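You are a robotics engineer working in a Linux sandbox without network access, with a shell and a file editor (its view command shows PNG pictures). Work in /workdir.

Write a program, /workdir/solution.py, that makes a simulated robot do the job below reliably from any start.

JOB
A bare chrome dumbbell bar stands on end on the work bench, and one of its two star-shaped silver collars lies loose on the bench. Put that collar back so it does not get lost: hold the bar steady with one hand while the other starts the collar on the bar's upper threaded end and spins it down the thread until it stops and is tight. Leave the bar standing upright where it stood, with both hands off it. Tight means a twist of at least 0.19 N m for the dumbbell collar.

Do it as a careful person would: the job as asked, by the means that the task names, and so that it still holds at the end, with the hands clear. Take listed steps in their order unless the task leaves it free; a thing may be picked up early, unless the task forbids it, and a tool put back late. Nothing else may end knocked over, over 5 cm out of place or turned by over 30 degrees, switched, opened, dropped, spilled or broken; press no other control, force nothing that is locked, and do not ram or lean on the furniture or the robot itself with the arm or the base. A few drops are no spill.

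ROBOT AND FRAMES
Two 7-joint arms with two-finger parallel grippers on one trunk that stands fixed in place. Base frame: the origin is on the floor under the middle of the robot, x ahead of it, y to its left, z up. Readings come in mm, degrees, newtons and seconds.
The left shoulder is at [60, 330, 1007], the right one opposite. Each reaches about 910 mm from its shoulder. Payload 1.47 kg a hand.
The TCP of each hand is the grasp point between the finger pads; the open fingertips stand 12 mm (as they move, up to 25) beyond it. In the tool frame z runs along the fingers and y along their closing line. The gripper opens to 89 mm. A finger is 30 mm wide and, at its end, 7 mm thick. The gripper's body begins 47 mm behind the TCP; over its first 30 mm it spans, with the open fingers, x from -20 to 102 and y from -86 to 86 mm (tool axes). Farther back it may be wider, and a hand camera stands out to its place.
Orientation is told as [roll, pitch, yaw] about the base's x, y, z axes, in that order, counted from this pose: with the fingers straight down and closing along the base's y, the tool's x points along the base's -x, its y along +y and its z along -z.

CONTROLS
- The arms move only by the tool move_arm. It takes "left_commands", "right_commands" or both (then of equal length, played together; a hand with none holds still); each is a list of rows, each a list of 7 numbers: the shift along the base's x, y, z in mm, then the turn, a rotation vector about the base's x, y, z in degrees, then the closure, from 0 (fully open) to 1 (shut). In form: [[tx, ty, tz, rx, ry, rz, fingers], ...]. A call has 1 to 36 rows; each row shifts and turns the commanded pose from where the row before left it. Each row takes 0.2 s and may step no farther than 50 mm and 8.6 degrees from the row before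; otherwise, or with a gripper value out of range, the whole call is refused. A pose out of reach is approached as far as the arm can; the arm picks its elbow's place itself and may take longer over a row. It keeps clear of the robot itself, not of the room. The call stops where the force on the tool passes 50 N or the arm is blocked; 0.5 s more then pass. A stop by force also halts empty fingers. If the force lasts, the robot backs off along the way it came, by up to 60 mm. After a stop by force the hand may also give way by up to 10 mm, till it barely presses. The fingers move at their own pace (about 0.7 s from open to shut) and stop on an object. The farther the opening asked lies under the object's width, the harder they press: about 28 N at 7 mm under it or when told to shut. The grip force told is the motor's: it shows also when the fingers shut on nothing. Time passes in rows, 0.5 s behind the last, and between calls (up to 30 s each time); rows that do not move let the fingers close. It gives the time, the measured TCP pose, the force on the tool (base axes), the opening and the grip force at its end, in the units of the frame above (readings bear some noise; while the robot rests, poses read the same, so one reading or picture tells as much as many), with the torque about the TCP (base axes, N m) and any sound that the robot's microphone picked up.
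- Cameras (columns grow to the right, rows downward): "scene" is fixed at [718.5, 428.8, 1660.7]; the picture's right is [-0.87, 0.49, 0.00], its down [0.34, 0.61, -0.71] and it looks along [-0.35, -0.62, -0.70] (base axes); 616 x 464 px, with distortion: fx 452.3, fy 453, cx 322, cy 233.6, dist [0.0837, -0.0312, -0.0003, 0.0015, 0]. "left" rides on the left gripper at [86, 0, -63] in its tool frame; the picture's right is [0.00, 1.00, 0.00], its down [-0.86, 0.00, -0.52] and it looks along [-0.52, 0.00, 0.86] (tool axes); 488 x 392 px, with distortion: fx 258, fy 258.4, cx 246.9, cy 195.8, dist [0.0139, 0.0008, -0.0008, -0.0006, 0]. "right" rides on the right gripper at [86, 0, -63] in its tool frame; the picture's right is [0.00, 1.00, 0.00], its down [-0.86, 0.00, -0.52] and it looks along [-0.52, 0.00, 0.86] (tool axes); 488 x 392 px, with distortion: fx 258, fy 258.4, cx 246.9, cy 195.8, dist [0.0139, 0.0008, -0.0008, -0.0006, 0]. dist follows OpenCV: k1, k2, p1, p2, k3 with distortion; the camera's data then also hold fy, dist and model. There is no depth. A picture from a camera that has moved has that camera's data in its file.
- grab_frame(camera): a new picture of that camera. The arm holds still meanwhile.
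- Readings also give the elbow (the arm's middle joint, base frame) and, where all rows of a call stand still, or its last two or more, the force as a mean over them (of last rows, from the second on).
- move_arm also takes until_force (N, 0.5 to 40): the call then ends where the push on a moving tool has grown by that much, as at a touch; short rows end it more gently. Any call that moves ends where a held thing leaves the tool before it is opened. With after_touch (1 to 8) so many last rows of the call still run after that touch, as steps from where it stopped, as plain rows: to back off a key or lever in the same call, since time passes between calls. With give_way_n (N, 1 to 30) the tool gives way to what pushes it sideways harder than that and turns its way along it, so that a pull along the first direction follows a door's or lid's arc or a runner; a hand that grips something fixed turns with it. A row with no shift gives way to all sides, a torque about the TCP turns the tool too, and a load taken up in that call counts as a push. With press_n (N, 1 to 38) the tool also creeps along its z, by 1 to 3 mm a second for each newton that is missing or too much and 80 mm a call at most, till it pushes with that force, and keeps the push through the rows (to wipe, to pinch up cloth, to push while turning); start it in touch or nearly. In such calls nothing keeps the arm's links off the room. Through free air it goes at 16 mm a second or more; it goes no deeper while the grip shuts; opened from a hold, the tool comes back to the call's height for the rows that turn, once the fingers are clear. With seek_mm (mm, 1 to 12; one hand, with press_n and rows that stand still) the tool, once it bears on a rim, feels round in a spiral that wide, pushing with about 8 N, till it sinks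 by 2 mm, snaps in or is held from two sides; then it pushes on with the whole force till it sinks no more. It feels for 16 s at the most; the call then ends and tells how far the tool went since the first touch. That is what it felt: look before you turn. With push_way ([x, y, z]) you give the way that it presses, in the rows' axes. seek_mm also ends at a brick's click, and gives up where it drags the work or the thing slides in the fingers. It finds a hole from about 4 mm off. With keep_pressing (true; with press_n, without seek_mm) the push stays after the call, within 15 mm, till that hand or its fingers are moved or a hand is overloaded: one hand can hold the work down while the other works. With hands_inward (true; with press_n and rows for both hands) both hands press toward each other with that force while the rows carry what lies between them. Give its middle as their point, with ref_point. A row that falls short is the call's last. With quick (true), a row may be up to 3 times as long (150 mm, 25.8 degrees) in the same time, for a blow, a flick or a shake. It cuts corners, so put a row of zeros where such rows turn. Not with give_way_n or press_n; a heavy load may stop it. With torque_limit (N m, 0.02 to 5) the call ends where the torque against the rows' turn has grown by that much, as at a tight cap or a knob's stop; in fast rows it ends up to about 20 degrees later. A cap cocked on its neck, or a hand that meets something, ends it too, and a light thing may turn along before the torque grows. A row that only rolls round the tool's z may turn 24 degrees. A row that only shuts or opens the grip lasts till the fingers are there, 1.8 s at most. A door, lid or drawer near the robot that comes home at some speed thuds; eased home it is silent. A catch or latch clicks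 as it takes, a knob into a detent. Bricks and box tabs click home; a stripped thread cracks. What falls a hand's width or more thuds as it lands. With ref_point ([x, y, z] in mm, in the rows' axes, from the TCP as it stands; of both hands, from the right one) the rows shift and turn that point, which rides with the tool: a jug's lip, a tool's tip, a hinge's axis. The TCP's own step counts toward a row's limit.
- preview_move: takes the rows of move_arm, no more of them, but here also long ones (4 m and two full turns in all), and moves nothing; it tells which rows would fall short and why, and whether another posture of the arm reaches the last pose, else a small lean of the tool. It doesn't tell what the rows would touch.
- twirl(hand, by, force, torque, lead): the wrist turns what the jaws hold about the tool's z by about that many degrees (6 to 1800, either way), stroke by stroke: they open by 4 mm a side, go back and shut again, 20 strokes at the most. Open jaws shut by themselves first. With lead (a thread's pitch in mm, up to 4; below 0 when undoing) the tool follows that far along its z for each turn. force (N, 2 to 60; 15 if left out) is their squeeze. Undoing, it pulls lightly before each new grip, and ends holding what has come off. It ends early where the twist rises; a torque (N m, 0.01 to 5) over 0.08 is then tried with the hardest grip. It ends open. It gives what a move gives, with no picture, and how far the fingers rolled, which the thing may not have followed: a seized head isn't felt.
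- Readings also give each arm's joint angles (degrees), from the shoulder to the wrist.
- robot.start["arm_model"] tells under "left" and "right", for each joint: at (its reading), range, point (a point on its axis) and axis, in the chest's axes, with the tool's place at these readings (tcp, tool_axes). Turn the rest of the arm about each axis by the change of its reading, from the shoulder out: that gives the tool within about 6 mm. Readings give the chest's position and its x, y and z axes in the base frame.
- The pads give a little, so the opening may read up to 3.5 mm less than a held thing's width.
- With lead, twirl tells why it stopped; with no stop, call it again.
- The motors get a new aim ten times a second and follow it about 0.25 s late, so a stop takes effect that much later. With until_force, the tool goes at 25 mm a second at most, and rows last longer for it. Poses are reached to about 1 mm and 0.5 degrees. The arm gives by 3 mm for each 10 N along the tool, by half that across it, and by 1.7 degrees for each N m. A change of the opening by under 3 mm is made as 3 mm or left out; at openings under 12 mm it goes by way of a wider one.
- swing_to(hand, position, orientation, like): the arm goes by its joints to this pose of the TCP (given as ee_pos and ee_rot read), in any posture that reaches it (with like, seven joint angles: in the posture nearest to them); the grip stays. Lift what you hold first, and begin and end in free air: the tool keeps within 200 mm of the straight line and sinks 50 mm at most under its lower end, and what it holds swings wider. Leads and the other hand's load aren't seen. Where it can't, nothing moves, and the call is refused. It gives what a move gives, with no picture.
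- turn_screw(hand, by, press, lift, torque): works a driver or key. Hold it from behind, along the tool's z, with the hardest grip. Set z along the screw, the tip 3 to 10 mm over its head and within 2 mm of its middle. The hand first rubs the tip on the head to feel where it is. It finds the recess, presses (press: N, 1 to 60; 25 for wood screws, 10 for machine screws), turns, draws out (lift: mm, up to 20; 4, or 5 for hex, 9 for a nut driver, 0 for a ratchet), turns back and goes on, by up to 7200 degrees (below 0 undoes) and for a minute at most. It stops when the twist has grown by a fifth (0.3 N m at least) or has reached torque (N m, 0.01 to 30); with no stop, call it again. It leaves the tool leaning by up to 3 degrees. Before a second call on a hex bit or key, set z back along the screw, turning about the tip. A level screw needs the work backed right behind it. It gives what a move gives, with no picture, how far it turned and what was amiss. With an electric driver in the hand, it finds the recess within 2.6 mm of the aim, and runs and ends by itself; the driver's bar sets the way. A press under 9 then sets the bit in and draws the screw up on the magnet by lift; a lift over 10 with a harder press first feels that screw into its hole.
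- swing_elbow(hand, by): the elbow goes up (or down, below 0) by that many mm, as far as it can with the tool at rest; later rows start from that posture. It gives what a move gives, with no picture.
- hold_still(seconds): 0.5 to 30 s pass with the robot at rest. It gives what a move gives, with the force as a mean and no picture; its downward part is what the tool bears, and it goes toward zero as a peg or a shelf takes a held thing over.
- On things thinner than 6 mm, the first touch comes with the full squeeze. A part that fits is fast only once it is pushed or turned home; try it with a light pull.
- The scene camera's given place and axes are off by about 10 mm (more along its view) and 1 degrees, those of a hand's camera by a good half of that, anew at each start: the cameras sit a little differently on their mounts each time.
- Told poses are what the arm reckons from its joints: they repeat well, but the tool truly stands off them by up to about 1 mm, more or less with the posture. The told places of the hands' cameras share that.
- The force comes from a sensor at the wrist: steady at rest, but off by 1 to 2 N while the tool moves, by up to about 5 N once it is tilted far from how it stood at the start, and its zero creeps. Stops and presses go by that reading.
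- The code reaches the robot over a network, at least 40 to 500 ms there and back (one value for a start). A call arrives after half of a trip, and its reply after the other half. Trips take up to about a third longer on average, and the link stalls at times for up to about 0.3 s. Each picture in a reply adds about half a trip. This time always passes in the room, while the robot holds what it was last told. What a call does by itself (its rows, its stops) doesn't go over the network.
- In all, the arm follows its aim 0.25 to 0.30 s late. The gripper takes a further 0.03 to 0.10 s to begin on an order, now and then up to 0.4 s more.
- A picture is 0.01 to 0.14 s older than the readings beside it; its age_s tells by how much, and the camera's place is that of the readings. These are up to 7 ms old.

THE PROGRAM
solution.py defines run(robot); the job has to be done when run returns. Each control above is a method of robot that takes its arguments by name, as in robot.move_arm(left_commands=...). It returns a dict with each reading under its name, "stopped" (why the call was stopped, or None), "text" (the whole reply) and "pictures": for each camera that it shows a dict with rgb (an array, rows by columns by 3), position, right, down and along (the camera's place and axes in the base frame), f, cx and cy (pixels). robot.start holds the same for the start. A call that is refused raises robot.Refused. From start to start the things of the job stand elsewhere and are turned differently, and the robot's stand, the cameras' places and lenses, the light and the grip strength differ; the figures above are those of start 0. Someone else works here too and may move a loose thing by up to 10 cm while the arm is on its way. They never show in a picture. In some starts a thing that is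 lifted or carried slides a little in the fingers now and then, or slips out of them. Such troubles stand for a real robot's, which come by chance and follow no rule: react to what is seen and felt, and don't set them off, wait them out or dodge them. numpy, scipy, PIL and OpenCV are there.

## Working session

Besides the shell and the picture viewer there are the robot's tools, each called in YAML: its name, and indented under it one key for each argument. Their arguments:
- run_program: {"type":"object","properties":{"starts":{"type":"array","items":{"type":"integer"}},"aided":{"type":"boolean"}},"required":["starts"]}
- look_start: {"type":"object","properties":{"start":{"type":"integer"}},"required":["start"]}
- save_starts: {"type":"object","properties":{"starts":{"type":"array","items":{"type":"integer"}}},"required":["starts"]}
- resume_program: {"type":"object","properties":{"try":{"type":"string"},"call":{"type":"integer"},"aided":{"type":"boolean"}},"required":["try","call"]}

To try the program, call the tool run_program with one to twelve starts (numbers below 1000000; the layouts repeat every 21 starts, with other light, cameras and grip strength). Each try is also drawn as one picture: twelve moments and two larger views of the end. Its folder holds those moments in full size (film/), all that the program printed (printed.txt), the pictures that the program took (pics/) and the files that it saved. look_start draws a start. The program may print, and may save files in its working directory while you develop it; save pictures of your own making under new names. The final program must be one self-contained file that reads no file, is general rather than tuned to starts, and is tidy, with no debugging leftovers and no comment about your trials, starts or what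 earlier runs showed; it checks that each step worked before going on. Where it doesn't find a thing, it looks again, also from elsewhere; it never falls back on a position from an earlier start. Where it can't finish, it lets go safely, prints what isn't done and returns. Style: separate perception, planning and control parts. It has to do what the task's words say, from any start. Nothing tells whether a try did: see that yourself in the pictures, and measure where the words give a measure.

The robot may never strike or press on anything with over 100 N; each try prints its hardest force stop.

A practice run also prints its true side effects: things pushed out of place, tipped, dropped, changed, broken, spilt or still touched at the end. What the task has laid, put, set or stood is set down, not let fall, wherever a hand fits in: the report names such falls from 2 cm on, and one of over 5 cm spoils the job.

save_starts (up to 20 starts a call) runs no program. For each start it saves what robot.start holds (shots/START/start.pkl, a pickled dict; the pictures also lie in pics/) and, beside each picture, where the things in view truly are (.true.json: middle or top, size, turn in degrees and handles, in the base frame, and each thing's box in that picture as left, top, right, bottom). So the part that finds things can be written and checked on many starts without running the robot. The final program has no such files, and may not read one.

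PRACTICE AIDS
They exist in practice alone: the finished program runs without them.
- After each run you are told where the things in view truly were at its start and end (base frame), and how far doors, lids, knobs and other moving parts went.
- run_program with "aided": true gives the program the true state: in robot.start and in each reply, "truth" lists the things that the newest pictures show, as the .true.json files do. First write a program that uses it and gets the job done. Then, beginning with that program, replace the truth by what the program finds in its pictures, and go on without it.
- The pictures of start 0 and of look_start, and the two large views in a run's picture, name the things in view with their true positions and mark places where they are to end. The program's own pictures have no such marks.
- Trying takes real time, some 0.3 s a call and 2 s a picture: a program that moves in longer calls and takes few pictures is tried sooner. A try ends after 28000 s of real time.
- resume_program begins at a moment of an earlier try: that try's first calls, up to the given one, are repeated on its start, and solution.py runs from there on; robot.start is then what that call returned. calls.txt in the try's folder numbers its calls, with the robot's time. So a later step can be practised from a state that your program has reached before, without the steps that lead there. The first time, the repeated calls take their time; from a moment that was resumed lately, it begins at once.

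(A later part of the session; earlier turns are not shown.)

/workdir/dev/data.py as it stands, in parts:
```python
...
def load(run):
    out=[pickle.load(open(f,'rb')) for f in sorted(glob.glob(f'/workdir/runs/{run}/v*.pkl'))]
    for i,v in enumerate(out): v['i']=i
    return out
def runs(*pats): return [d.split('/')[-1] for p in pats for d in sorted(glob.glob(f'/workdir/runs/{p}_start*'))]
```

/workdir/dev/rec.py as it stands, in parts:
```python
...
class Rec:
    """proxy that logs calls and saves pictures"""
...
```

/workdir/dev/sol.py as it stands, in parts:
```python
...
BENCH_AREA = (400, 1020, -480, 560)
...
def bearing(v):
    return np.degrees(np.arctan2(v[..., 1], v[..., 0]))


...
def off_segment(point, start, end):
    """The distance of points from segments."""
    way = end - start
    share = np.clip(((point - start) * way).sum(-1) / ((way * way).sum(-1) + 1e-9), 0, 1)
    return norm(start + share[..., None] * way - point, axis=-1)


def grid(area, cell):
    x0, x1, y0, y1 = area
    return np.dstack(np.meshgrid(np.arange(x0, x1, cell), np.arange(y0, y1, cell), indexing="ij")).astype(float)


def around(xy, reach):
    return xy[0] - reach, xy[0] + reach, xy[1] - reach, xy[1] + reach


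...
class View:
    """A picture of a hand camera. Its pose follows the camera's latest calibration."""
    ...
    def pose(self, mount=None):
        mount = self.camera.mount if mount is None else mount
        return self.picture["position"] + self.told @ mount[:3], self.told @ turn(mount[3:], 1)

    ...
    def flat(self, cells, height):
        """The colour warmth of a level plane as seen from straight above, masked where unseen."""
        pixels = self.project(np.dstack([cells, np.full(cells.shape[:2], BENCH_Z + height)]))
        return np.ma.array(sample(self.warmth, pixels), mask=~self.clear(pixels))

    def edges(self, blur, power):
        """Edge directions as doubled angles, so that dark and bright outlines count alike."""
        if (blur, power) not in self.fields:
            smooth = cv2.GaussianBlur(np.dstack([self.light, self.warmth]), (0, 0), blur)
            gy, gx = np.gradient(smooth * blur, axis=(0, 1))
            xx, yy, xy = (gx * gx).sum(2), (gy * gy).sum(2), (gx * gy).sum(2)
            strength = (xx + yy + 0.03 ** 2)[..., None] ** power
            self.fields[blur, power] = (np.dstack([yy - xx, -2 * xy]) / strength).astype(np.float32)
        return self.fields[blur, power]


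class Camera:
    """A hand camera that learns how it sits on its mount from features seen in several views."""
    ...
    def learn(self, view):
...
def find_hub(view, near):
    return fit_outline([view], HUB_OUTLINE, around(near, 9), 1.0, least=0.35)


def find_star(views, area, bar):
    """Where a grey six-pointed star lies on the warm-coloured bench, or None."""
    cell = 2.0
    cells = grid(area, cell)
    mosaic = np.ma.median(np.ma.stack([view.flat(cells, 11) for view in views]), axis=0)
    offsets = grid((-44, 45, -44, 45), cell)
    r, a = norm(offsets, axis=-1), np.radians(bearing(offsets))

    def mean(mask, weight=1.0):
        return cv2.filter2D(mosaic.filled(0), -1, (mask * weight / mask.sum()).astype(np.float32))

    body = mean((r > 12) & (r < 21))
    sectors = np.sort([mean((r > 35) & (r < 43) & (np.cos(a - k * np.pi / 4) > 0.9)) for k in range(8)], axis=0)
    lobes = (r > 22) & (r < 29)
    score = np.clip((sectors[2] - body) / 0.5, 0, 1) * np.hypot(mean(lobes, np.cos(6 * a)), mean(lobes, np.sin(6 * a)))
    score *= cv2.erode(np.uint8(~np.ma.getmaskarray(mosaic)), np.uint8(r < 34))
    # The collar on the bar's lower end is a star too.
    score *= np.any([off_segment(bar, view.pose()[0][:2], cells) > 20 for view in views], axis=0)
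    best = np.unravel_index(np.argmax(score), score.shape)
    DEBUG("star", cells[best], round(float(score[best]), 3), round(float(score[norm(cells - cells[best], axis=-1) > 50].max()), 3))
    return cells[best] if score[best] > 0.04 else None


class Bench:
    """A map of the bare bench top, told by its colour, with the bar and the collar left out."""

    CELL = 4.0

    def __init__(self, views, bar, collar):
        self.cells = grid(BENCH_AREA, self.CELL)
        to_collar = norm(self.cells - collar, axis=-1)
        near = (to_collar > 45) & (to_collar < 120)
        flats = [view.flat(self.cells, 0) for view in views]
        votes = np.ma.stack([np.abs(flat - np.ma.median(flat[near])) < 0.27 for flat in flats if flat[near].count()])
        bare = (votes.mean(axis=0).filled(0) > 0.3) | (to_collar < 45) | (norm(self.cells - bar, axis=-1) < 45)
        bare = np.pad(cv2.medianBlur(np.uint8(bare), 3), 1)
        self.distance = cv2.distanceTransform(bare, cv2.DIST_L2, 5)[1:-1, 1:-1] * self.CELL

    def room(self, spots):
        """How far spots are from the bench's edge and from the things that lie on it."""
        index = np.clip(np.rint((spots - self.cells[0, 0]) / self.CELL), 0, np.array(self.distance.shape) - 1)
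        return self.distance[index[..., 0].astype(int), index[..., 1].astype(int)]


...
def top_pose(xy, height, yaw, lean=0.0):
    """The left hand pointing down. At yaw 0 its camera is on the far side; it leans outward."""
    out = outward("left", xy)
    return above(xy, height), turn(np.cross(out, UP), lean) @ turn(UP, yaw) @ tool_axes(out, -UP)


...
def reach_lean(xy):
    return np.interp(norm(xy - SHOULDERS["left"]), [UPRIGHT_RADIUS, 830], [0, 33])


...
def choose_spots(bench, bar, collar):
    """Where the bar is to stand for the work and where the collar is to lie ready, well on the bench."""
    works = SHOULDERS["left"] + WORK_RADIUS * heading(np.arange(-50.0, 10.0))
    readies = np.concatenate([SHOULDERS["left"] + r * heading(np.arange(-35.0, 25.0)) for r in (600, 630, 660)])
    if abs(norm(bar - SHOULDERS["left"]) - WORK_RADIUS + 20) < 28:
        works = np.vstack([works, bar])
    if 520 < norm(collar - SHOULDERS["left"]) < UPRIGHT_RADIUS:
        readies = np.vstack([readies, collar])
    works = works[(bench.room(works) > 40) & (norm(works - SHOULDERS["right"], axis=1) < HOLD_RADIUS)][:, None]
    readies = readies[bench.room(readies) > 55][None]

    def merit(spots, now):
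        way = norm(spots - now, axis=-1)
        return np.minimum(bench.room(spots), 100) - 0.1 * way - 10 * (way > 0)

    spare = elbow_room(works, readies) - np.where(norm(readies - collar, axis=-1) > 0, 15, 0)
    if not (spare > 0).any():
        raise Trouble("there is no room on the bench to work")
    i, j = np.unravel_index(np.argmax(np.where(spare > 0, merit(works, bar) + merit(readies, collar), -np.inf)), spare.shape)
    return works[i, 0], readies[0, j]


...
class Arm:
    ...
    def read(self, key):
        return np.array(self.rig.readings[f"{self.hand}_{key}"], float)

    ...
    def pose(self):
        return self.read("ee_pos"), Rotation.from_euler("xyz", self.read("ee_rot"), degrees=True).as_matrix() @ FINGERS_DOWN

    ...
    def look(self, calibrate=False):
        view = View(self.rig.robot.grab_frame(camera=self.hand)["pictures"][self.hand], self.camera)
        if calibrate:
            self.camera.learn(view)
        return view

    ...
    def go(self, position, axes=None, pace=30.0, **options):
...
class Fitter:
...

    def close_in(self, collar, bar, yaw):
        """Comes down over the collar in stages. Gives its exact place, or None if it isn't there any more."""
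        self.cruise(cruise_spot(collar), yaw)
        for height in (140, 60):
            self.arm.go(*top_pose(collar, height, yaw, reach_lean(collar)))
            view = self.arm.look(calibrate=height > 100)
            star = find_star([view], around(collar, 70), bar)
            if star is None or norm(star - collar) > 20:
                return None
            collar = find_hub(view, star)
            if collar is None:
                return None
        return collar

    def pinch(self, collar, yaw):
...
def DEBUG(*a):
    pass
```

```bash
            self.arm.place(*top_pose(tip + offset, hover, self.START_YAW))
            free = self.arm.force()
            if not self.arm.holds(COLLAR_WIDTH):
                return False
            touched = not self.arm.go(above(tip + offset, BAR_LENGTH + self.GRIP_HEIGHT - 8), pace=1, until_force=4)
            hover = self.arm.height + 6
            DEBUG("touch", touched, self.arm.pose[0])
            if not touched or not self.arm.holds(COLLAR_WIDTH):
                return False
            self.twist(96)
            self.arm.lift(3, pace=1)
            pull = (free - self.arm.force())[2]
            DEBUG("pull", pull)
            if pull > 3:
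                self.arm.lift(-3, pace=1)
                self.taken_from = None
                return True
            self.arm.lift(4)
        return False

    def regrip(self, tip, height, yaw):
        self.arm.grip(self.OPEN - 2)
        back = yaw - self.yaw
        self.arm.play([[0, 0, 0, 0, 0, back / 12]] * 12)
        self.arm.place(*top_pose(tip, height, yaw), pace=3)
        self.arm.grip(0)
        if not self.arm.holds(COLLAR_WIDTH):
            raise Trouble("the fingers missed the collar on the thread")

    def spin_down(self):
        """Spins the started collar down to its stop, stroke by stroke, and tightens it.

        The tip rises between the fingers and keeps the palm from following all the way, so the
        last strokes are short ones, with the fingertips.
        """
        tip, turned = self.arm.xy, self.START_YAW - self.yaw
        lowest = BAR_LENGTH - PALM + 2
        while turned * THREAD_PITCH / 360 < BAR_LENGTH - FLANGES[1][1]:
            height = BAR_LENGTH + self.GRIP_HEIGHT - 1 - turned * THREAD_PITCH / 360
            angle = np.clip((height + 9 - lowest) * 360 / THREAD_PITCH, 100, self.STROKE)
            self.regrip(tip, max(height, lowest + angle * THREAD_PITCH / 360), self.START_YAW)
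            free = self.twist(angle, torque_limit=0.17)
            turned += self.START_YAW - self.yaw
            DEBUG("stroke", round(turned), round(angle), free, self.arm.height)
            if not free:
                height = BAR_LENGTH + self.GRIP_HEIGHT - 1 - turned * THREAD_PITCH / 360
                torque = self.tighten(tip, max(height, lowest))
                if torque > TIGHT:
                    return turned * THREAD_PITCH / 360, torque
                turned += self.START_YAW - self.yaw
        raise Trouble("the collar does not come to a stop")

    def tighten(self, tip, height):
        """Turns on in small steps until the torque lasts. Gives the greatest lasting torque."""
        self.arm.grip(self.OPEN - 2)
        slack = self.arm.torque()
        self.regrip(tip, height, self.START_YAW)
        most = 0.0
        for _ in range(9):
            self.twist(4)
            most = max(most, self.arm.torque() - slack)
            DEBUG("torque", round(most, 2))
            if most > 1.5 * TIGHT:
                break
        return most

    def withdraw(self):
        """Lets go, with a loose collar set down first, and moves up and out of the way."""
        if self.taken_from is not None:
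            self.put_back()
        self.arm.grip(self.OPEN)
        self.cruise(SHOULDERS["left"] + (WORK_RADIUS - 10) * heading(15.0))


# ------------------------------------------------------------------------------------- the job

class Job:
    ATTEMPTS = 12

    def __init__(self, robot):
        rig = Rig(robot)
        self.holder, self.fitter = Holder(rig), Fitter(rig)
        self.bench = self.collar = None

    def take_bar(self):
        """Surveys the bench and takes hold of the bar."""
        for shift in SURVEY_SHIFTS:
            views = self.fitter.arm.survey(shift) + self.holder.arm.survey(shift)
            bar = find_bar(views, BENCH_AREA)
            self.collar = None if bar is None else find_star(views, BENCH_AREA, bar)
            if self.collar is not None:
                self.bench = Bench(views, bar, self.collar)
                if self.holder.take(bar):
                    return
        raise Trouble("the bar and the loose collar were not both found")

    def move_bar(self, goal):
        route = choose_route(self.bench, self.holder.bar, goal, self.collar)
        DEBUG("route", route)
        self.holder.slide(route)

    def start_collar(self):
        """Brings bar and collar into the left hand's reach and starts the collar on the thread.

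        Each round begins with a fresh look for the collar, which may have been moved or dropped.
        """
        holder, fitter, tip = self.holder, self.fitter, None
        fitter.arm.unfold(top_pose(cruise_spot(self.collar, 3), CRUISE_HEIGHT, 90), like=(0, 25, 0, 50, 0, 105, 90))
        for _ in range(self.ATTEMPTS):
            self.collar = fitter.seek(self.collar, holder.bar)
            work, ready = choose_spots(self.bench, holder.bar, self.collar)
            DEBUG("spots", self.collar, holder.bar, work, ready, self.bench.room(work), self.bench.room(ready))
            if norm(ready - self.collar) > 1:
                if min(elbow_room(holder.bar, self.collar), elbow_room(holder.bar, ready)) < 0:
                    self.move_bar(choose_parking(self.bench, holder.bar, self.collar, ready))
                    tip = None
                self.collar = fitter.move_collar(self.collar, ready, holder.bar)
                continue
            if norm(work - holder.bar) > 1:
                self.move_bar(work)
                tip = None
            if tip is None:
                tip = fitter.measure_tip(holder.bar)
            if fitter.pick_up(self.collar, holder.bar):
                if fitter.start_thread(tip):
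                    self.collar = None
                    return
                if fitter.arm.holds(COLLAR_WIDTH):
                    tip = None
                fitter.put_back()
        raise Trouble("the collar could not be started on the thread")

    def fit_collar(self):
        self.take_bar()
        self.start_collar()
        depth, torque = self.fitter.spin_down()
        print(f"The collar went {depth:.0f} mm down the thread and holds against {torque:.2f} N m.")

    def return_bar(self):
        if norm(self.holder.bar - self.holder.home) > 3:
            self.move_bar(self.holder.home)

    def leave_bar(self):
        """Lets go of the bar and checks that it stands where it stood."""
        home = self.holder.home
        self.holder.release()
        bar = find_bar([self.holder.arm.look()], around(home, 130))
        if bar is None or norm(bar - home) > 20:
            raise Trouble("the bar is not seen standing where it stood")
        print(f"The bar stands {norm(bar - home):.0f} mm from where it stood.")


def attempt(step, aim, robot):
    try:
        step()
    except (Trouble, robot.Refused) as trouble:
        print(f"Not done: {aim} ({trouble}).")


def run(robot):
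    job = Job(robot)
    attempt(job.fit_collar, "screwing the collar on tight", robot)
    if job.holder.home is not None:
        attempt(job.fitter.withdraw, "clearing the left hand", robot)
        attempt(job.return_bar, "bringing the bar back", robot)
        attempt(job.leave_bar, "leaving the bar upright in its place", robot)


def DEBUG(*a):
    pass
E
cat > dev/t7.py <<'E'
import sys,time; sys.path.insert(0,'dev')
import sol; from sol import *; from data import *
sol.DEBUG=lambda *a: print('   ',*a)
ims=[]
for run in runs(*sys.argv[1:]):
    D=load(run); C={'left':Camera(),'right':Camera()}; print(run)
    V=[View(d['pic'],C[d['cam']]) for d in D[:6]]; t=time.time()
    for v in V: v.camera.learn(v)
    t1=time.time(); bar=find_bar(V,BENCH_AREA); t2=time.time(); c=find_star(V,BENCH_AREA,bar); t3=time.time()
    B=Bench(V,bar,c); w,r=choose_spots(B,bar,c); rt=choose_route(B,bar,w,r)
    print('   ',[d['truth']['collar']['centre'] for d in D if 'collar' in d['truth']][0],w,r,B.room(w),B.room(r),rt,elbow_room(bar,c),np.diff([t,t1,t2,t3,time.time()]))
    im=np.repeat(np.clip(B.distance*2+60*(B.distance>0),0,255)[...,None],3,2).astype(np.uint8).copy()
    P=lambda p:tuple(int(x) for x in ((p-B.cells[0,0])/4)[::-1])
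    for p,col in((bar,(255,0,0)),(w,(255,200,0)),(c,(0,0,255)),(r,(0,150,255))): cv2.circle(im,P(p),5,col,-1)
    if min(elbow_room(bar,c),elbow_room(bar,r))<0 and norm(r-c)>1: cv2.circle(im,P(choose_parking(B,bar,c,r)),5,(0,255,0),-1)
    ims.append(cv2.resize(im[::-1,::-1],None,fx=1.6,fy=1.6))
while len(ims)%4: ims.append(ims[0]*0)
cv2.imwrite('dev/z.png',np.vstack([np.hstack(ims[i:i+4]) for i in range(0,len(ims),4)]))
E
python dev/t7.py 016 017
```

```text
016_start0
    fit 124 [ 535.8 -275.3] 0.41
    star [668.  52.] 0.075 0.045
    [670.0, 50.0, 769.0] [576.6   89.11] [654.16 246.5 ] 72.0 98.3628 [array([576.6 ,  89.11])] 207.9902689876875 [1.25 6.28 0.32 0.03]
016_start1
    fit 124 [882.1 -73.6] 0.5
    star [666. 148.] 0.078 0.068
    [670.0, 150.0, 769.0] [602.1  153.86] [659.91 319.53] 100.0 107.15039 [array([602.1 , 153.86])] 122.03595217693163 [0.73 5.08 0.31 0.03]
017_start2
    fit 124 [ 716.6 -123.6] 0.63
    star [720.  52.] 0.08 0.033Traceback (most recent call last):
  File "/workdir/dev/t7.py", line 10, in <module>
    B=Bench(V,bar,c); w,r=choose_spots(B,bar,c); rt=choose_route(B,bar,w,r)
                          ~~~~~~~~~~~~^^^^^^^^^
  File "/workdir/dev/sol.py", line 378, in choose_spots
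    raise Trouble("there is no room on the bench to work")
sol.Trouble: there is no room on the bench to work
```

View /workdir/dev/z.png

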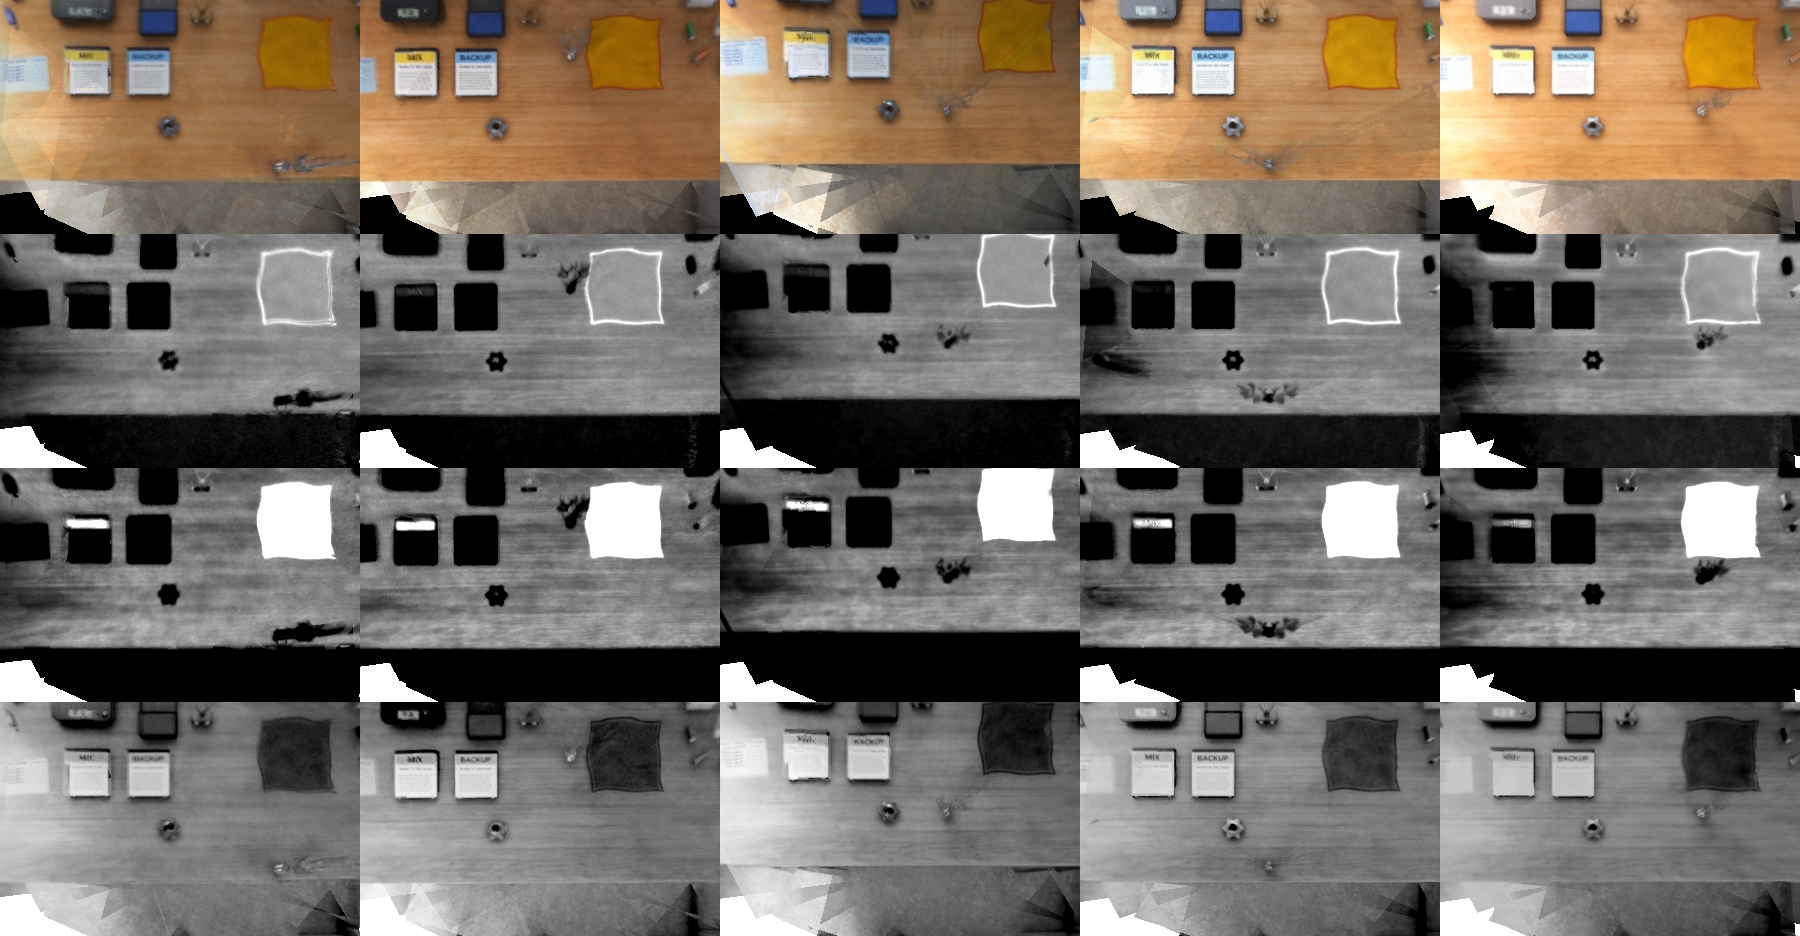

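```bash
cd /workdir; cat > dev/t8.py <<'E'
import sys,time,pickle,os; sys.path.insert(0,'dev')
import sol; from sol import *; from data import *
def survey(run):
    D=load(run); C={'left':Camera(),'right':Camera()}
    V=[View(d['pic'],C[d['cam']]) for d in D]
    for v in V[:6]: v.camera.learn(v)
    return D,V
if __name__=='__main__':
  ims=[]
  for run in runs(*sys.argv[1:]):
    D,V=survey(run); V=V[:6]
    bar=np.array(D[5]['truth']['bar']['centre'][:2]); c=np.array([d['truth']['collar']['centre'] for d in D if 'collar' in d['truth']][0][:2])
    cells=grid(BENCH_AREA,4.0); fl=[v.flat(cells,0) for v in V]
    tc=norm(cells-c,axis=-1); near=(tc>45)&(tc<120)
    dev=np.ma.stack([f-np.ma.median(f[near]) for f in fl if f[near].count()])
    a=np.clip(128+np.ma.median(dev,axis=0).filled(1)*200,0,255); b=np.clip(128+dev.max(0).filled(1)*200,0,255)
    B=Bench(V,bar,c)
    ims.append(np.vstack([x[::-1,::-1] for x in(a,b,np.clip(B.distance*2+60*(B.distance>0),0,255))]))
    print(run,[round(float(np.ma.median(f[near])),2) for f in fl], 'floor',np.ma.median(dev[:,:6]), 'row',np.ma.median(dev,axis=0)[58,170::10])
  cv2.imwrite('dev/z.png',np.vstack([np.hstack(ims[i:i+4]) for i in range(0,len(ims),4)]).astype(np.uint8))
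E
python dev/t8.py 016 017
```

```text
016_start0 [0.77, 0.75, 0.76, 0.68, 0.68, 0.68] floor -0.5970279 row [-0.08514589071273804 -0.11877807974815369 -0.15123224258422852 -0.20979076623916626 -0.2213609218597412 -0.2856868505477905 -0.3635631203651428 -0.3831143379211426 -0.34901708364486694]
016_start1 [0.79, 0.79, 0.79, 0.76, 0.76, 0.76] floor -0.58107316 row [-0.04161682724952698 -0.05188620090484619 -0.08879658579826355 -0.09534871578216553 -0.10028135776519775 -0.14798098802566528 -0.2334733009338379 -0.21398216485977173 -0.26668331027030945]
017_start2 [0.65, 0.64, 0.64, 0.76, 0.76, 0.76] floor -0.5910159 row [0.06664305925369263 0.08408847451210022 -0.019682586193084717 -0.017011940479278564 -0.04442673921585083 -0.04516008496284485 -0.1140645444393158 -0.2523513436317444 -0.32688140869140625]
017_start3 [0.72, 0.71, 0.71, 0.65, 0.62, 0.65] floor -0.5394027 row [-0.038570284843444824 -0.11806720495223999 -0.10249745845794678 -0.04319500923156738 -0.2370048314332962 -0.3306485712528229 -0.30588310956954956 -0.28261125087738037 -0.28026026487350464]
017_start4 [0.8, 0.76, 0.77, 0.77, 0.76, 0.77] floor -0.54711175 row [-0.07571810483932495 -0.1418342888355255 -0.1526263952255249 -0.12771201133728027 -0.279893159866333 -0.3270642161369324 -0.39701783657073975 -0.5326986312866211 -0.5600240230560303]
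017_start5 [0.61, 0.59, 0.61, 0.74, 0.75, 0.75] floor -0.59181035 row [0.08356726169586182 0.02949434518814087 0.09319204092025757 0.016092002391815186 0.0380481481552124 0.0303763747215271 0.02839207649230957 0.07415318489074707 -0.029623448848724365]
017_start6 [0.67, 0.65, 0.65, 0.67, 0.67, 0.69] floor -0.5707685 row [-0.035274386405944824 -0.0907936692237854 -0.08039286732673645 -0.07453525066375732 -0.14835333824157715 -0.2278638631105423 -0.22120201587677002 -0.2583043873310089 -0.2756103575229645]
017_start7 [0.68, 0.65, 0.65, 0.72, 0.71, 0.71] floor -0.57126635 row [-0.029873788356781006 -0.02787834405899048 -0.03717446327209473 -0.0617365837097168 -0.13965511322021484 -0.22432522475719452 -0.3047526180744171 -0.36271560192108154 -0.4724012613296509]
```

View /workdir/dev/z.png

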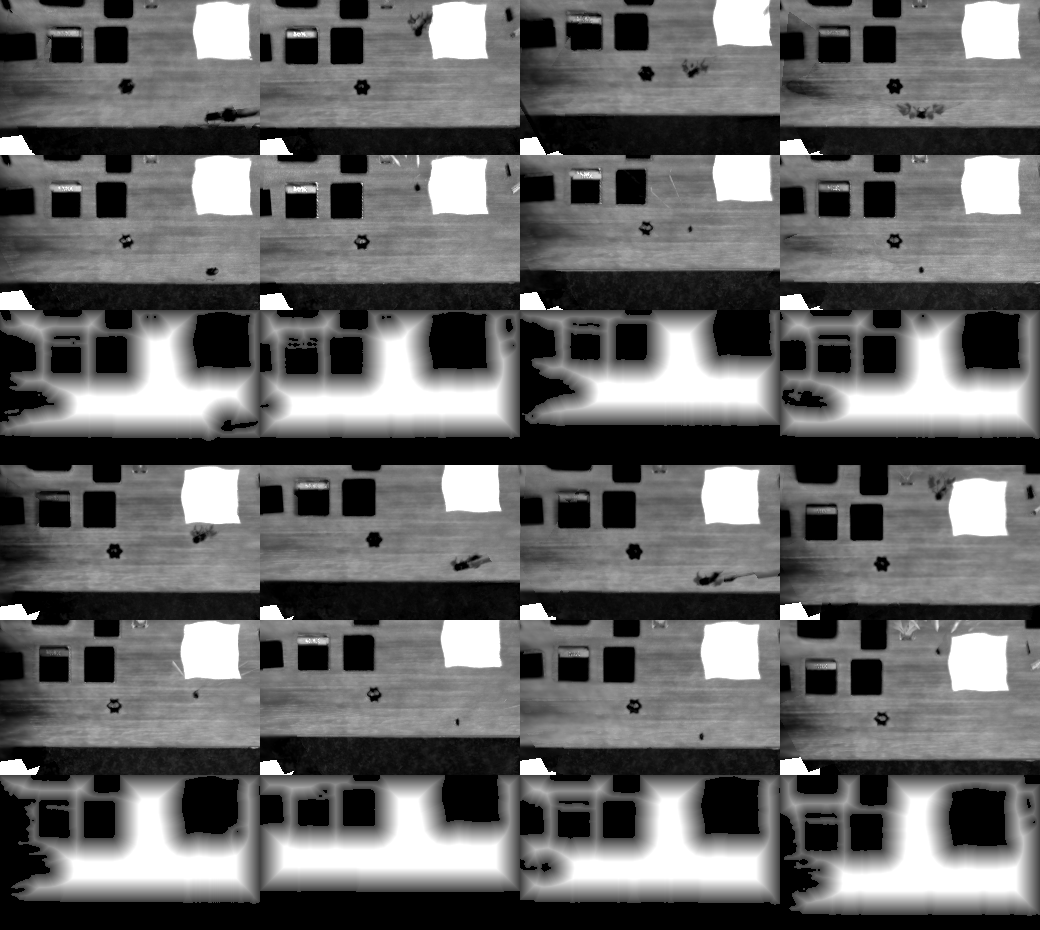

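```bash
cd /workdir; cat > dev/t9.py <<'E'
import sys; sys.path.insert(0,'dev')
from t8 import *
def parts(views,area,bar):
    cell=2.0; cells=grid(area,cell)
    mosaic=np.ma.median(np.ma.stack([v.flat(cells,11) for v in views]),axis=0); I=mosaic.filled(0)
    o=grid((-44,45,-44,45),cell); r,a=norm(o,axis=-1),np.radians(bearing(o))
    def mean(mask,w=1.0,img=I): return cv2.filter2D(img,-1,(mask*w/mask.sum()).astype(np.float32))
    body=(r>13)&(r<21); ring=(r>35)&(r<43); lobes=(r>22)&(r<29)
    contrast=mean(ring)-mean(body)
    star=np.hypot(mean(lobes,np.cos(6*a)),mean(lobes,np.sin(6*a)))
    var=lambda m: np.maximum(mean(m,img=I*I)-mean(m)**2,0)
    ok=cv2.erode(np.uint8(~np.ma.getmaskarray(mosaic)),np.uint8(r<43))*np.any([off_segment(bar,v.pose()[0][:2],cells)>20 for v in views],axis=0)
    sect=np.sort([mean(ring&(np.cos(a-k*np.pi/4)>0.9)) for k in range(8)],axis=0)
    S={'old':np.clip((sect[2]-mean(body))/0.5,0,1)*star,
       'v':np.clip(contrast,0,0.5)*star/(0.05+var(ring)+var(body))/10,
       'w':np.clip(sect[2]-mean(body),0,0.5)*star/(0.1+np.sqrt(var(lobes)))/(0.25+sect[6]-sect[2]),
       'x':np.clip(sect[2]-mean(body),0,0.5)*star/(0.25+sect[7]-sect[2])}
    return cells,{k:s*ok for k,s in S.items()}
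for run in runs(*sys.argv[1:]):
    D,V=survey(run); bar=np.array(D[5]['truth']['bar']['centre'][:2])
    c=np.array([d['truth']['collar']['centre'] for d in D if d['tag']=='collar1'][0][:2])
    f=lambda t:[[v] for d,v in zip(D,V) if d['tag']==t][0]
    for name,vs in(('survey',V[:6]),('c0',f('collar0')),('c1',f('collar1')),('c2',f('collar2'))):
        cells,S=parts(vs,BENCH_AREA,bar); d=norm(cells-c,axis=-1); o=f'{run[4:]} {name:6}'
        for k,s in S.items():
            i=np.unravel_index(np.argmax(s*(d>40)),s.shape); o+=f' | {k} {s[d<10].max():.3f} {s[i]:.3f}'
        print(o,cells[i])
E
python dev/t9.py 016 017
```

```text
start0 survey | old 0.075 0.045 | v 0.065 0.013 | w 0.490 0.114 | x 0.124 0.038 [1018.  516.]
start0 c0     | old 0.149 0.013 | v 0.128 0.008 | w 0.646 0.061 | x 0.234 0.018 [678.  90.]
start0 c1     | old 0.189 0.010 | v 0.142 0.004 | w 0.743 0.040 | x 0.291 0.014 [652.  86.]
start0 c2     | old 0.000 0.009 | v 0.000 0.001 | w 0.000 0.029 | x 0.000 0.012 [692.  16.]
start1 survey | old 0.078 0.068 | v 0.070 0.008 | w 0.503 0.087 | x 0.129 0.041 [1018. -230.]
start1 c0     | old 0.131 0.021 | v 0.115 0.008 | w 0.613 0.089 | x 0.210 0.024 [892. 466.]
start1 c1     | old 0.167 0.011 | v 0.118 0.004 | w 0.660 0.042 | x 0.262 0.015 [652. 186.]
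start1 c2     | old 0.097 0.010 | v 0.028 0.003 | w 0.427 0.034 | x 0.148 0.014 [692. 116.]
start2 survey | old 0.080 0.033 | v 0.072 0.006 | w 0.496 0.092 | x 0.125 0.028 [1010.  124.]
start2 c0     | old 0.127 0.039 | v 0.114 0.009 | w 0.625 0.161 | x 0.199 0.048 [958. 306.]
start2 c1     | old 0.159 0.010 | v 0.108 0.004 | w 0.670 0.042 | x 0.262 0.015 [702.  86.]
start2 c2     | old 0.155 0.011 | v 0.095 0.003 | w 0.666 0.038 | x 0.261 0.016 [742.  16.]
start3 survey | old 0.086 0.059 | v 0.080 0.007 | w 0.581 0.120 | x 0.146 0.035 [988. 558.]
start3 c0     | old 0.130 0.021 | v 0.120 0.008 | w 0.620 0.091 | x 0.203 0.028 [904. 270.]
start3 c1     | old 0.172 0.017 | v 0.124 0.004 | w 0.685 0.067 | x 0.272 0.026 [564. -34.]
start3 c2     | old 0.055 0.013 | v 0.018 0.003 | w 0.215 0.043 | x 0.088 0.018 [692.  66.]
start4 survey | old 0.089 0.060 | v 0.083 0.024 | w 0.523 0.194 | x 0.142 0.051 [ 944. -480.]
start4 c0     | old 0.136 0.014 | v 0.124 0.006 | w 0.639 0.047 | x 0.215 0.016 [ 736. -216.]
start4 c1     | old 0.183 0.010 | v 0.121 0.007 | w 0.682 0.036 | x 0.283 0.015 [684. 138.]
start4 c2     | old 0.000 0.012 | v 0.000 0.002 | w 0.000 0.037 | x 0.000 0.016 [696.  68.]
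start5 survey | old 0.079 0.028 | v 0.071 0.011 | w 0.540 0.082 | x 0.130 0.019 [ 612. -248.]
start5 c0     | old 0.126 0.057 | v 0.105 0.010 | w 0.645 0.200 | x 0.204 0.056 [962. 368.]
start5 c1     | old 0.158 0.017 | v 0.089 0.005 | w 0.657 0.069 | x 0.263 0.025 [738.  64.]
start5 c2     | old 0.124 0.011 | v 0.034 0.003 | w 0.554 0.034 | x 0.204 0.014 [742.  66.]
start6 survey | old 0.063 0.040 | v 0.057 0.007 | w 0.469 0.086 | x 0.107 0.026 [ 556. -226.]
start6 c0     | old 0.124 0.031 | v 0.114 0.009 | w 0.618 0.118 | x 0.203 0.034 [908. 296.]
start6 c1     | old 0.162 0.014 | v 0.113 0.007 | w 0.657 0.052 | x 0.257 0.019 [688.  64.]
start6 c2     | old 0.000 0.010 | v 0.000 0.003 | w 0.000 0.034 | x 0.000 0.013 [692.  66.]
start7 survey | old 0.073 0.022 | v 0.068 0.005 | w 0.485 0.060 | x 0.120 0.016 [860. 328.]
start7 c0     | old 0.124 0.029 | v 0.113 0.008 | w 0.634 0.117 | x 0.198 0.030 [860. 350.]
start7 c1     | old 0.159 0.015 | v 0.111 0.005 | w 0.673 0.058 | x 0.252 0.020 [638. 114.]
start7 c2     | old 0.103 0.012 | v 0.040 0.003 | w 0.445 0.038 | x 0.165 0.016 [642. 116.]
```

```bash
cd /workdir; python - <<'E'
import re
s=open('dev/sol.py').read()
a=s.index('def find_star'); b=s.index('class Bench')
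s=s[:a]+'''def find_star(views, area, bar):
    """Where a grey six-pointed star lies on the warm-coloured bench, or None."""
    cell = 2.0
    cells = grid(area, cell)
    mosaic = np.ma.median(np.ma.stack([view.flat(cells, 11) for view in views]), axis=0)
    offsets = grid((-44, 45, -44, 45), cell)
    r, a = norm(offsets, axis=-1), np.radians(bearing(offsets))
    body, lobes, ring = (r > 13) & (r < 21), (r > 22) & (r < 29), (r > 35) & (r < 43)

    def mean(mask, weight=1.0, power=1):
        return cv2.filter2D(mosaic.filled(0) ** power, -1, (mask * weight / mask.sum()).astype(np.float32))

    sectors = np.sort([mean(ring & (np.cos(a - k * np.pi / 4) > 0.9)) for k in range(8)], axis=0)
    stands_out = np.clip(sectors[3] - mean(body), 0, 0.5) / (0.25 + sectors[6] - sectors[3])
    spread = np.sqrt(np.maximum(mean(lobes, power=2) - mean(lobes) ** 2, 0))
    six_pointed = np.hypot(mean(lobes, np.cos(6 * a)), mean(lobes, np.sin(6 * a))) / (0.1 + spread)
    in_view = cv2.erode(np.uint8(~np.ma.getmaskarray(mosaic)), np.uint8(r < 40), borderValue=0)
    off_the_bar = np.any([off_segment(bar, view.pose()[0][:2], cells) > 20 for view in views], axis=0)
    score = stands_out * six_pointed * in_view * off_the_bar
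    best = np.unravel_index(np.argmax(score), score.shape)
    DEBUG("star", cells[best], round(float(score[best]), 3), round(float(score[norm(cells - cells[best], axis=-1) > 50].max()), 3))
    return cells[best] if score[best] > 0.3 else None


'''+s[b:]
s=s.replace('''        flats = [view.flat(self.cells, 0) for view in views]
        votes = np.ma.stack([np.abs(flat - np.ma.median(flat[near])) < 0.27 for flat in flats if flat[near].count()])
        bare = (votes.mean(axis=0).filled(0) > 0.3) | (to_collar < 45) | (norm(self.cells - bar, axis=-1) < 45)
        bare = np.pad(cv2.medianBlur(np.uint8(bare), 3), 1)
''','''        bare = (to_collar < 45) | (norm(self.cells - bar, axis=-1) < 35)
        for flat in (view.flat(self.cells, 0) for view in views):
            if flat[near].count():
                bare |= (np.abs(flat - np.ma.median(flat[near])) < 0.36).filled(False)
        bare = np.pad(cv2.medianBlur(np.uint8(bare), 3), 1)
''')
s=s.replace('''        for height in (140, 60):
            self.arm.go(*top_pose(collar, height, yaw, reach_lean(collar)))
            view = self.arm.look(calibrate=height > 100)
            star = find_star([view], around(collar, 70), bar)
            if star is None or norm(star - collar) > 20:
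                return None
            collar = find_hub(view, star)
            if collar is None:
                return None
        return collar
''','''        self.arm.go(*top_pose(collar, 150, yaw, reach_lean(collar)))
        star = find_star([self.arm.look(calibrate=True)], around(collar, 70), bar)
        if star is None:
            return None
        self.arm.go(*top_pose(star, 60, yaw, reach_lean(star)))
        return find_hub(self.arm.look(), star)
''').replace("def close_in(self, collar, bar, yaw):","def close_in(self, collar, bar, yaw):")
s=s.replace("(bench.room(works) > 40)","(bench.room(works) > 30)").replace("bench.room(readies) > 55","bench.room(readies) > 40")
open('dev/sol.py','w').write(s)
E
python dev/t7.py 016 017
```

```text
016_start0
    fit 124 [ 535.8 -275.3] 0.41
    star [668.  52.] 0.499 0.139
    [670.0, 50.0, 769.0] [602.1  153.86] [659.91 319.53] 100.0 103.1504 [array([602.1 , 153.86])] 207.9902689876875 [1.48 6.61 0.34 0.03]
016_start1
    fit 124 [882.1 -73.6] 0.5
    star [666. 146.] 0.509 0.175
    [670.0, 150.0, 769.0] [598.95 144.43] [659.63 309.06] 100.0 112.66358 [array([598.95, 144.43])] 120.26331751830998 [1.1  5.19 0.31 0.03]
017_start2
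    fit 124 [ 716.6 -123.6] 0.63
    star [718.  52.] 0.5 0.132
    [720.0, 50.0, 769.0] [602.1  153.86] [659.91 319.53] 54.362793 99.08839 [array([602.1 , 153.86])] 30.605580776921812 [1.01 7.1  0.34 0.04]
017_start3
    fit 124 [556.3  -7.7] 0.6
    star [670.  98.] 0.583 0.087
    [670.0, 100.0, 769.0] [602.1  153.86] [659.91 319.53] 100.0 112.0 [array([602.1 , 153.86])] -5.7854305652039955 [0.94 6.16 0.32 0.04]
017_start4
    fit 124 [ 715.1 -225.5] 0.54
    star [670.  98.] 0.539 0.1
    [670.0, 100.0, 769.0] [592.14 125.73] [658.54 288.15] 84.0 98.3628 [array([592.14, 125.73])] 181.6286270368842 [1.1  6.15 0.33 0.03]
017_start5
    fit 124 [ 606.3 -227.4] 0.53
    star [714. 100.] 0.554 0.142
    [720.0, 100.0, 769.0] [610.58 182.47] [719.6  353.03] 64.0 100.0 [array([610.58, 182.47])] 199.65932455107026 [0.92 6.61 0.32 0.03]
017_start6
    fit 124 [ 549.8 -168.1] 0.57
    star [668. 100.] 0.474 0.105
    [670.0, 100.0, 769.0] [602.1  153.86] [659.91 319.53] 100.0 112.0 [array([602.1 , 153.86])] 147.57907177333442 [1.06 5.6  0.31 0.03]
017_start7
    fit 124 [886.  -75.1] 0.55
    star [620. 148.] 0.507 0.09
    [620.0, 150.0, 769.0] [538.04  19.56] [620. 148.] 84.0 101.575195 [array([538.04,  19.56])] 148.98902740587346 [1.06 6.22 0.31 0.03]
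```

View /workdir/dev/z.png

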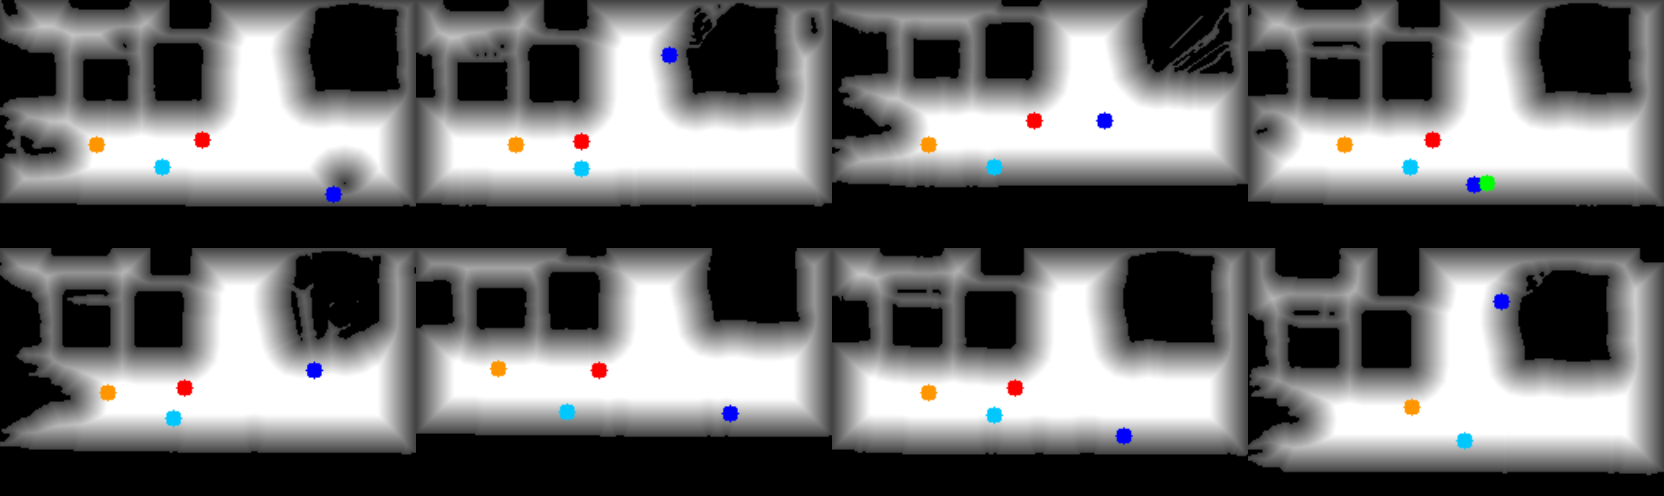

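```bash
cd /workdir; python - <<'E'
s=open('dev/sol.py').read()
s=s.replace('''        bare = (to_collar < 45) | (norm(self.cells - bar, axis=-1) < 35)
        for flat in (view.flat(self.cells, 0) for view in views):
            if flat[near].count():
                bare |= (np.abs(flat - np.ma.median(flat[near])) < 0.36).filled(False)
''','''        bare = (to_collar < 45) | (norm(self.cells - bar, axis=-1) < 45)
        for view in views:
            flat = view.flat(self.cells, 0)
            if flat[near].count():
                bare |= (np.abs(flat - np.ma.median(flat[near])) < 0.36).filled(False) & ~view.behind(bar, self.cells)
''')
s=s.replace('''    def edges(self, blur, power):''','''    def behind(self, bar, cells):
        """Which cells of the bench the bar may hide."""
        return off_segment(bar, self.pose()[0][:2], cells) < 20

    def edges(self, blur, power):''')
s=s.replace('''    off_the_bar = np.any([off_segment(bar, view.pose()[0][:2], cells) > 20 for view in views], axis=0)
''','''    off_the_bar = ~np.all([view.behind(bar, cells) for view in views], axis=0)
''')
open('dev/sol.py','w').write(s)
E
cat > dev/stub.py <<'E'
import sys
sys.path.insert(0,'/workdir/dev')
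import importlib, sol
from rec import Rec
def run(robot):
    rb=Rec(robot)
    sol.DEBUG=lambda *a: print('#',*a,file=rb.log,flush=True)
    sol.run(rb)
E
cp dev/stub.py solution.py; cat > dev/lg.sh <<'E'
#!/bin/bash
# notes, stops and truth of a run
grep -E "^#|STOPPED|REFUSED|heard|reach" /workdir/runs/$1/log.txt | grep -v "by as much as was asked" | cut -c1-150
E
chmod +x dev/lg.sh
```

```text
(no output)
```

run_program:
  starts: [5]
  aided: true

```text
start 5: the program ran to its end; ended at 617 s after 305 calls; force stops 0; side effects: none; picture: runs/018_start5/film.png
truly, at the start (base frame, mm): lower dumbbell middle [610.0, -227.0, 940.0], turned -135.0 degrees
truly, at the end (base frame, mm): lower dumbbell middle [606.0, -229.0, 940.0], turned -129.0 degrees; dumbbell collar middle [606.0, -229.0, 1050.0], turned -17.0 degrees; dumbbell collar middle [606.0, -229.0, 830.0], turned -129.0 degrees
truly, parts that move: backup disc case lid turns from 0 (shut) to 170 (open) degrees: -0 at the start, -0 to -0 on the way, -0 at the end; mix disc case lid turns from 0 (shut) to 170 (open) degrees: -0 at the start, -0 to -0 on the way, -0 at the end; kitchen scale tare button slides from 0 (shut) to 2 (open) mm: -0 at the start, -0 to -0 on the way, -0 at the end
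The collar went 78 mm down the thread and holds against 0.32 N m.
The bar stands 5 mm from where it stood.
```

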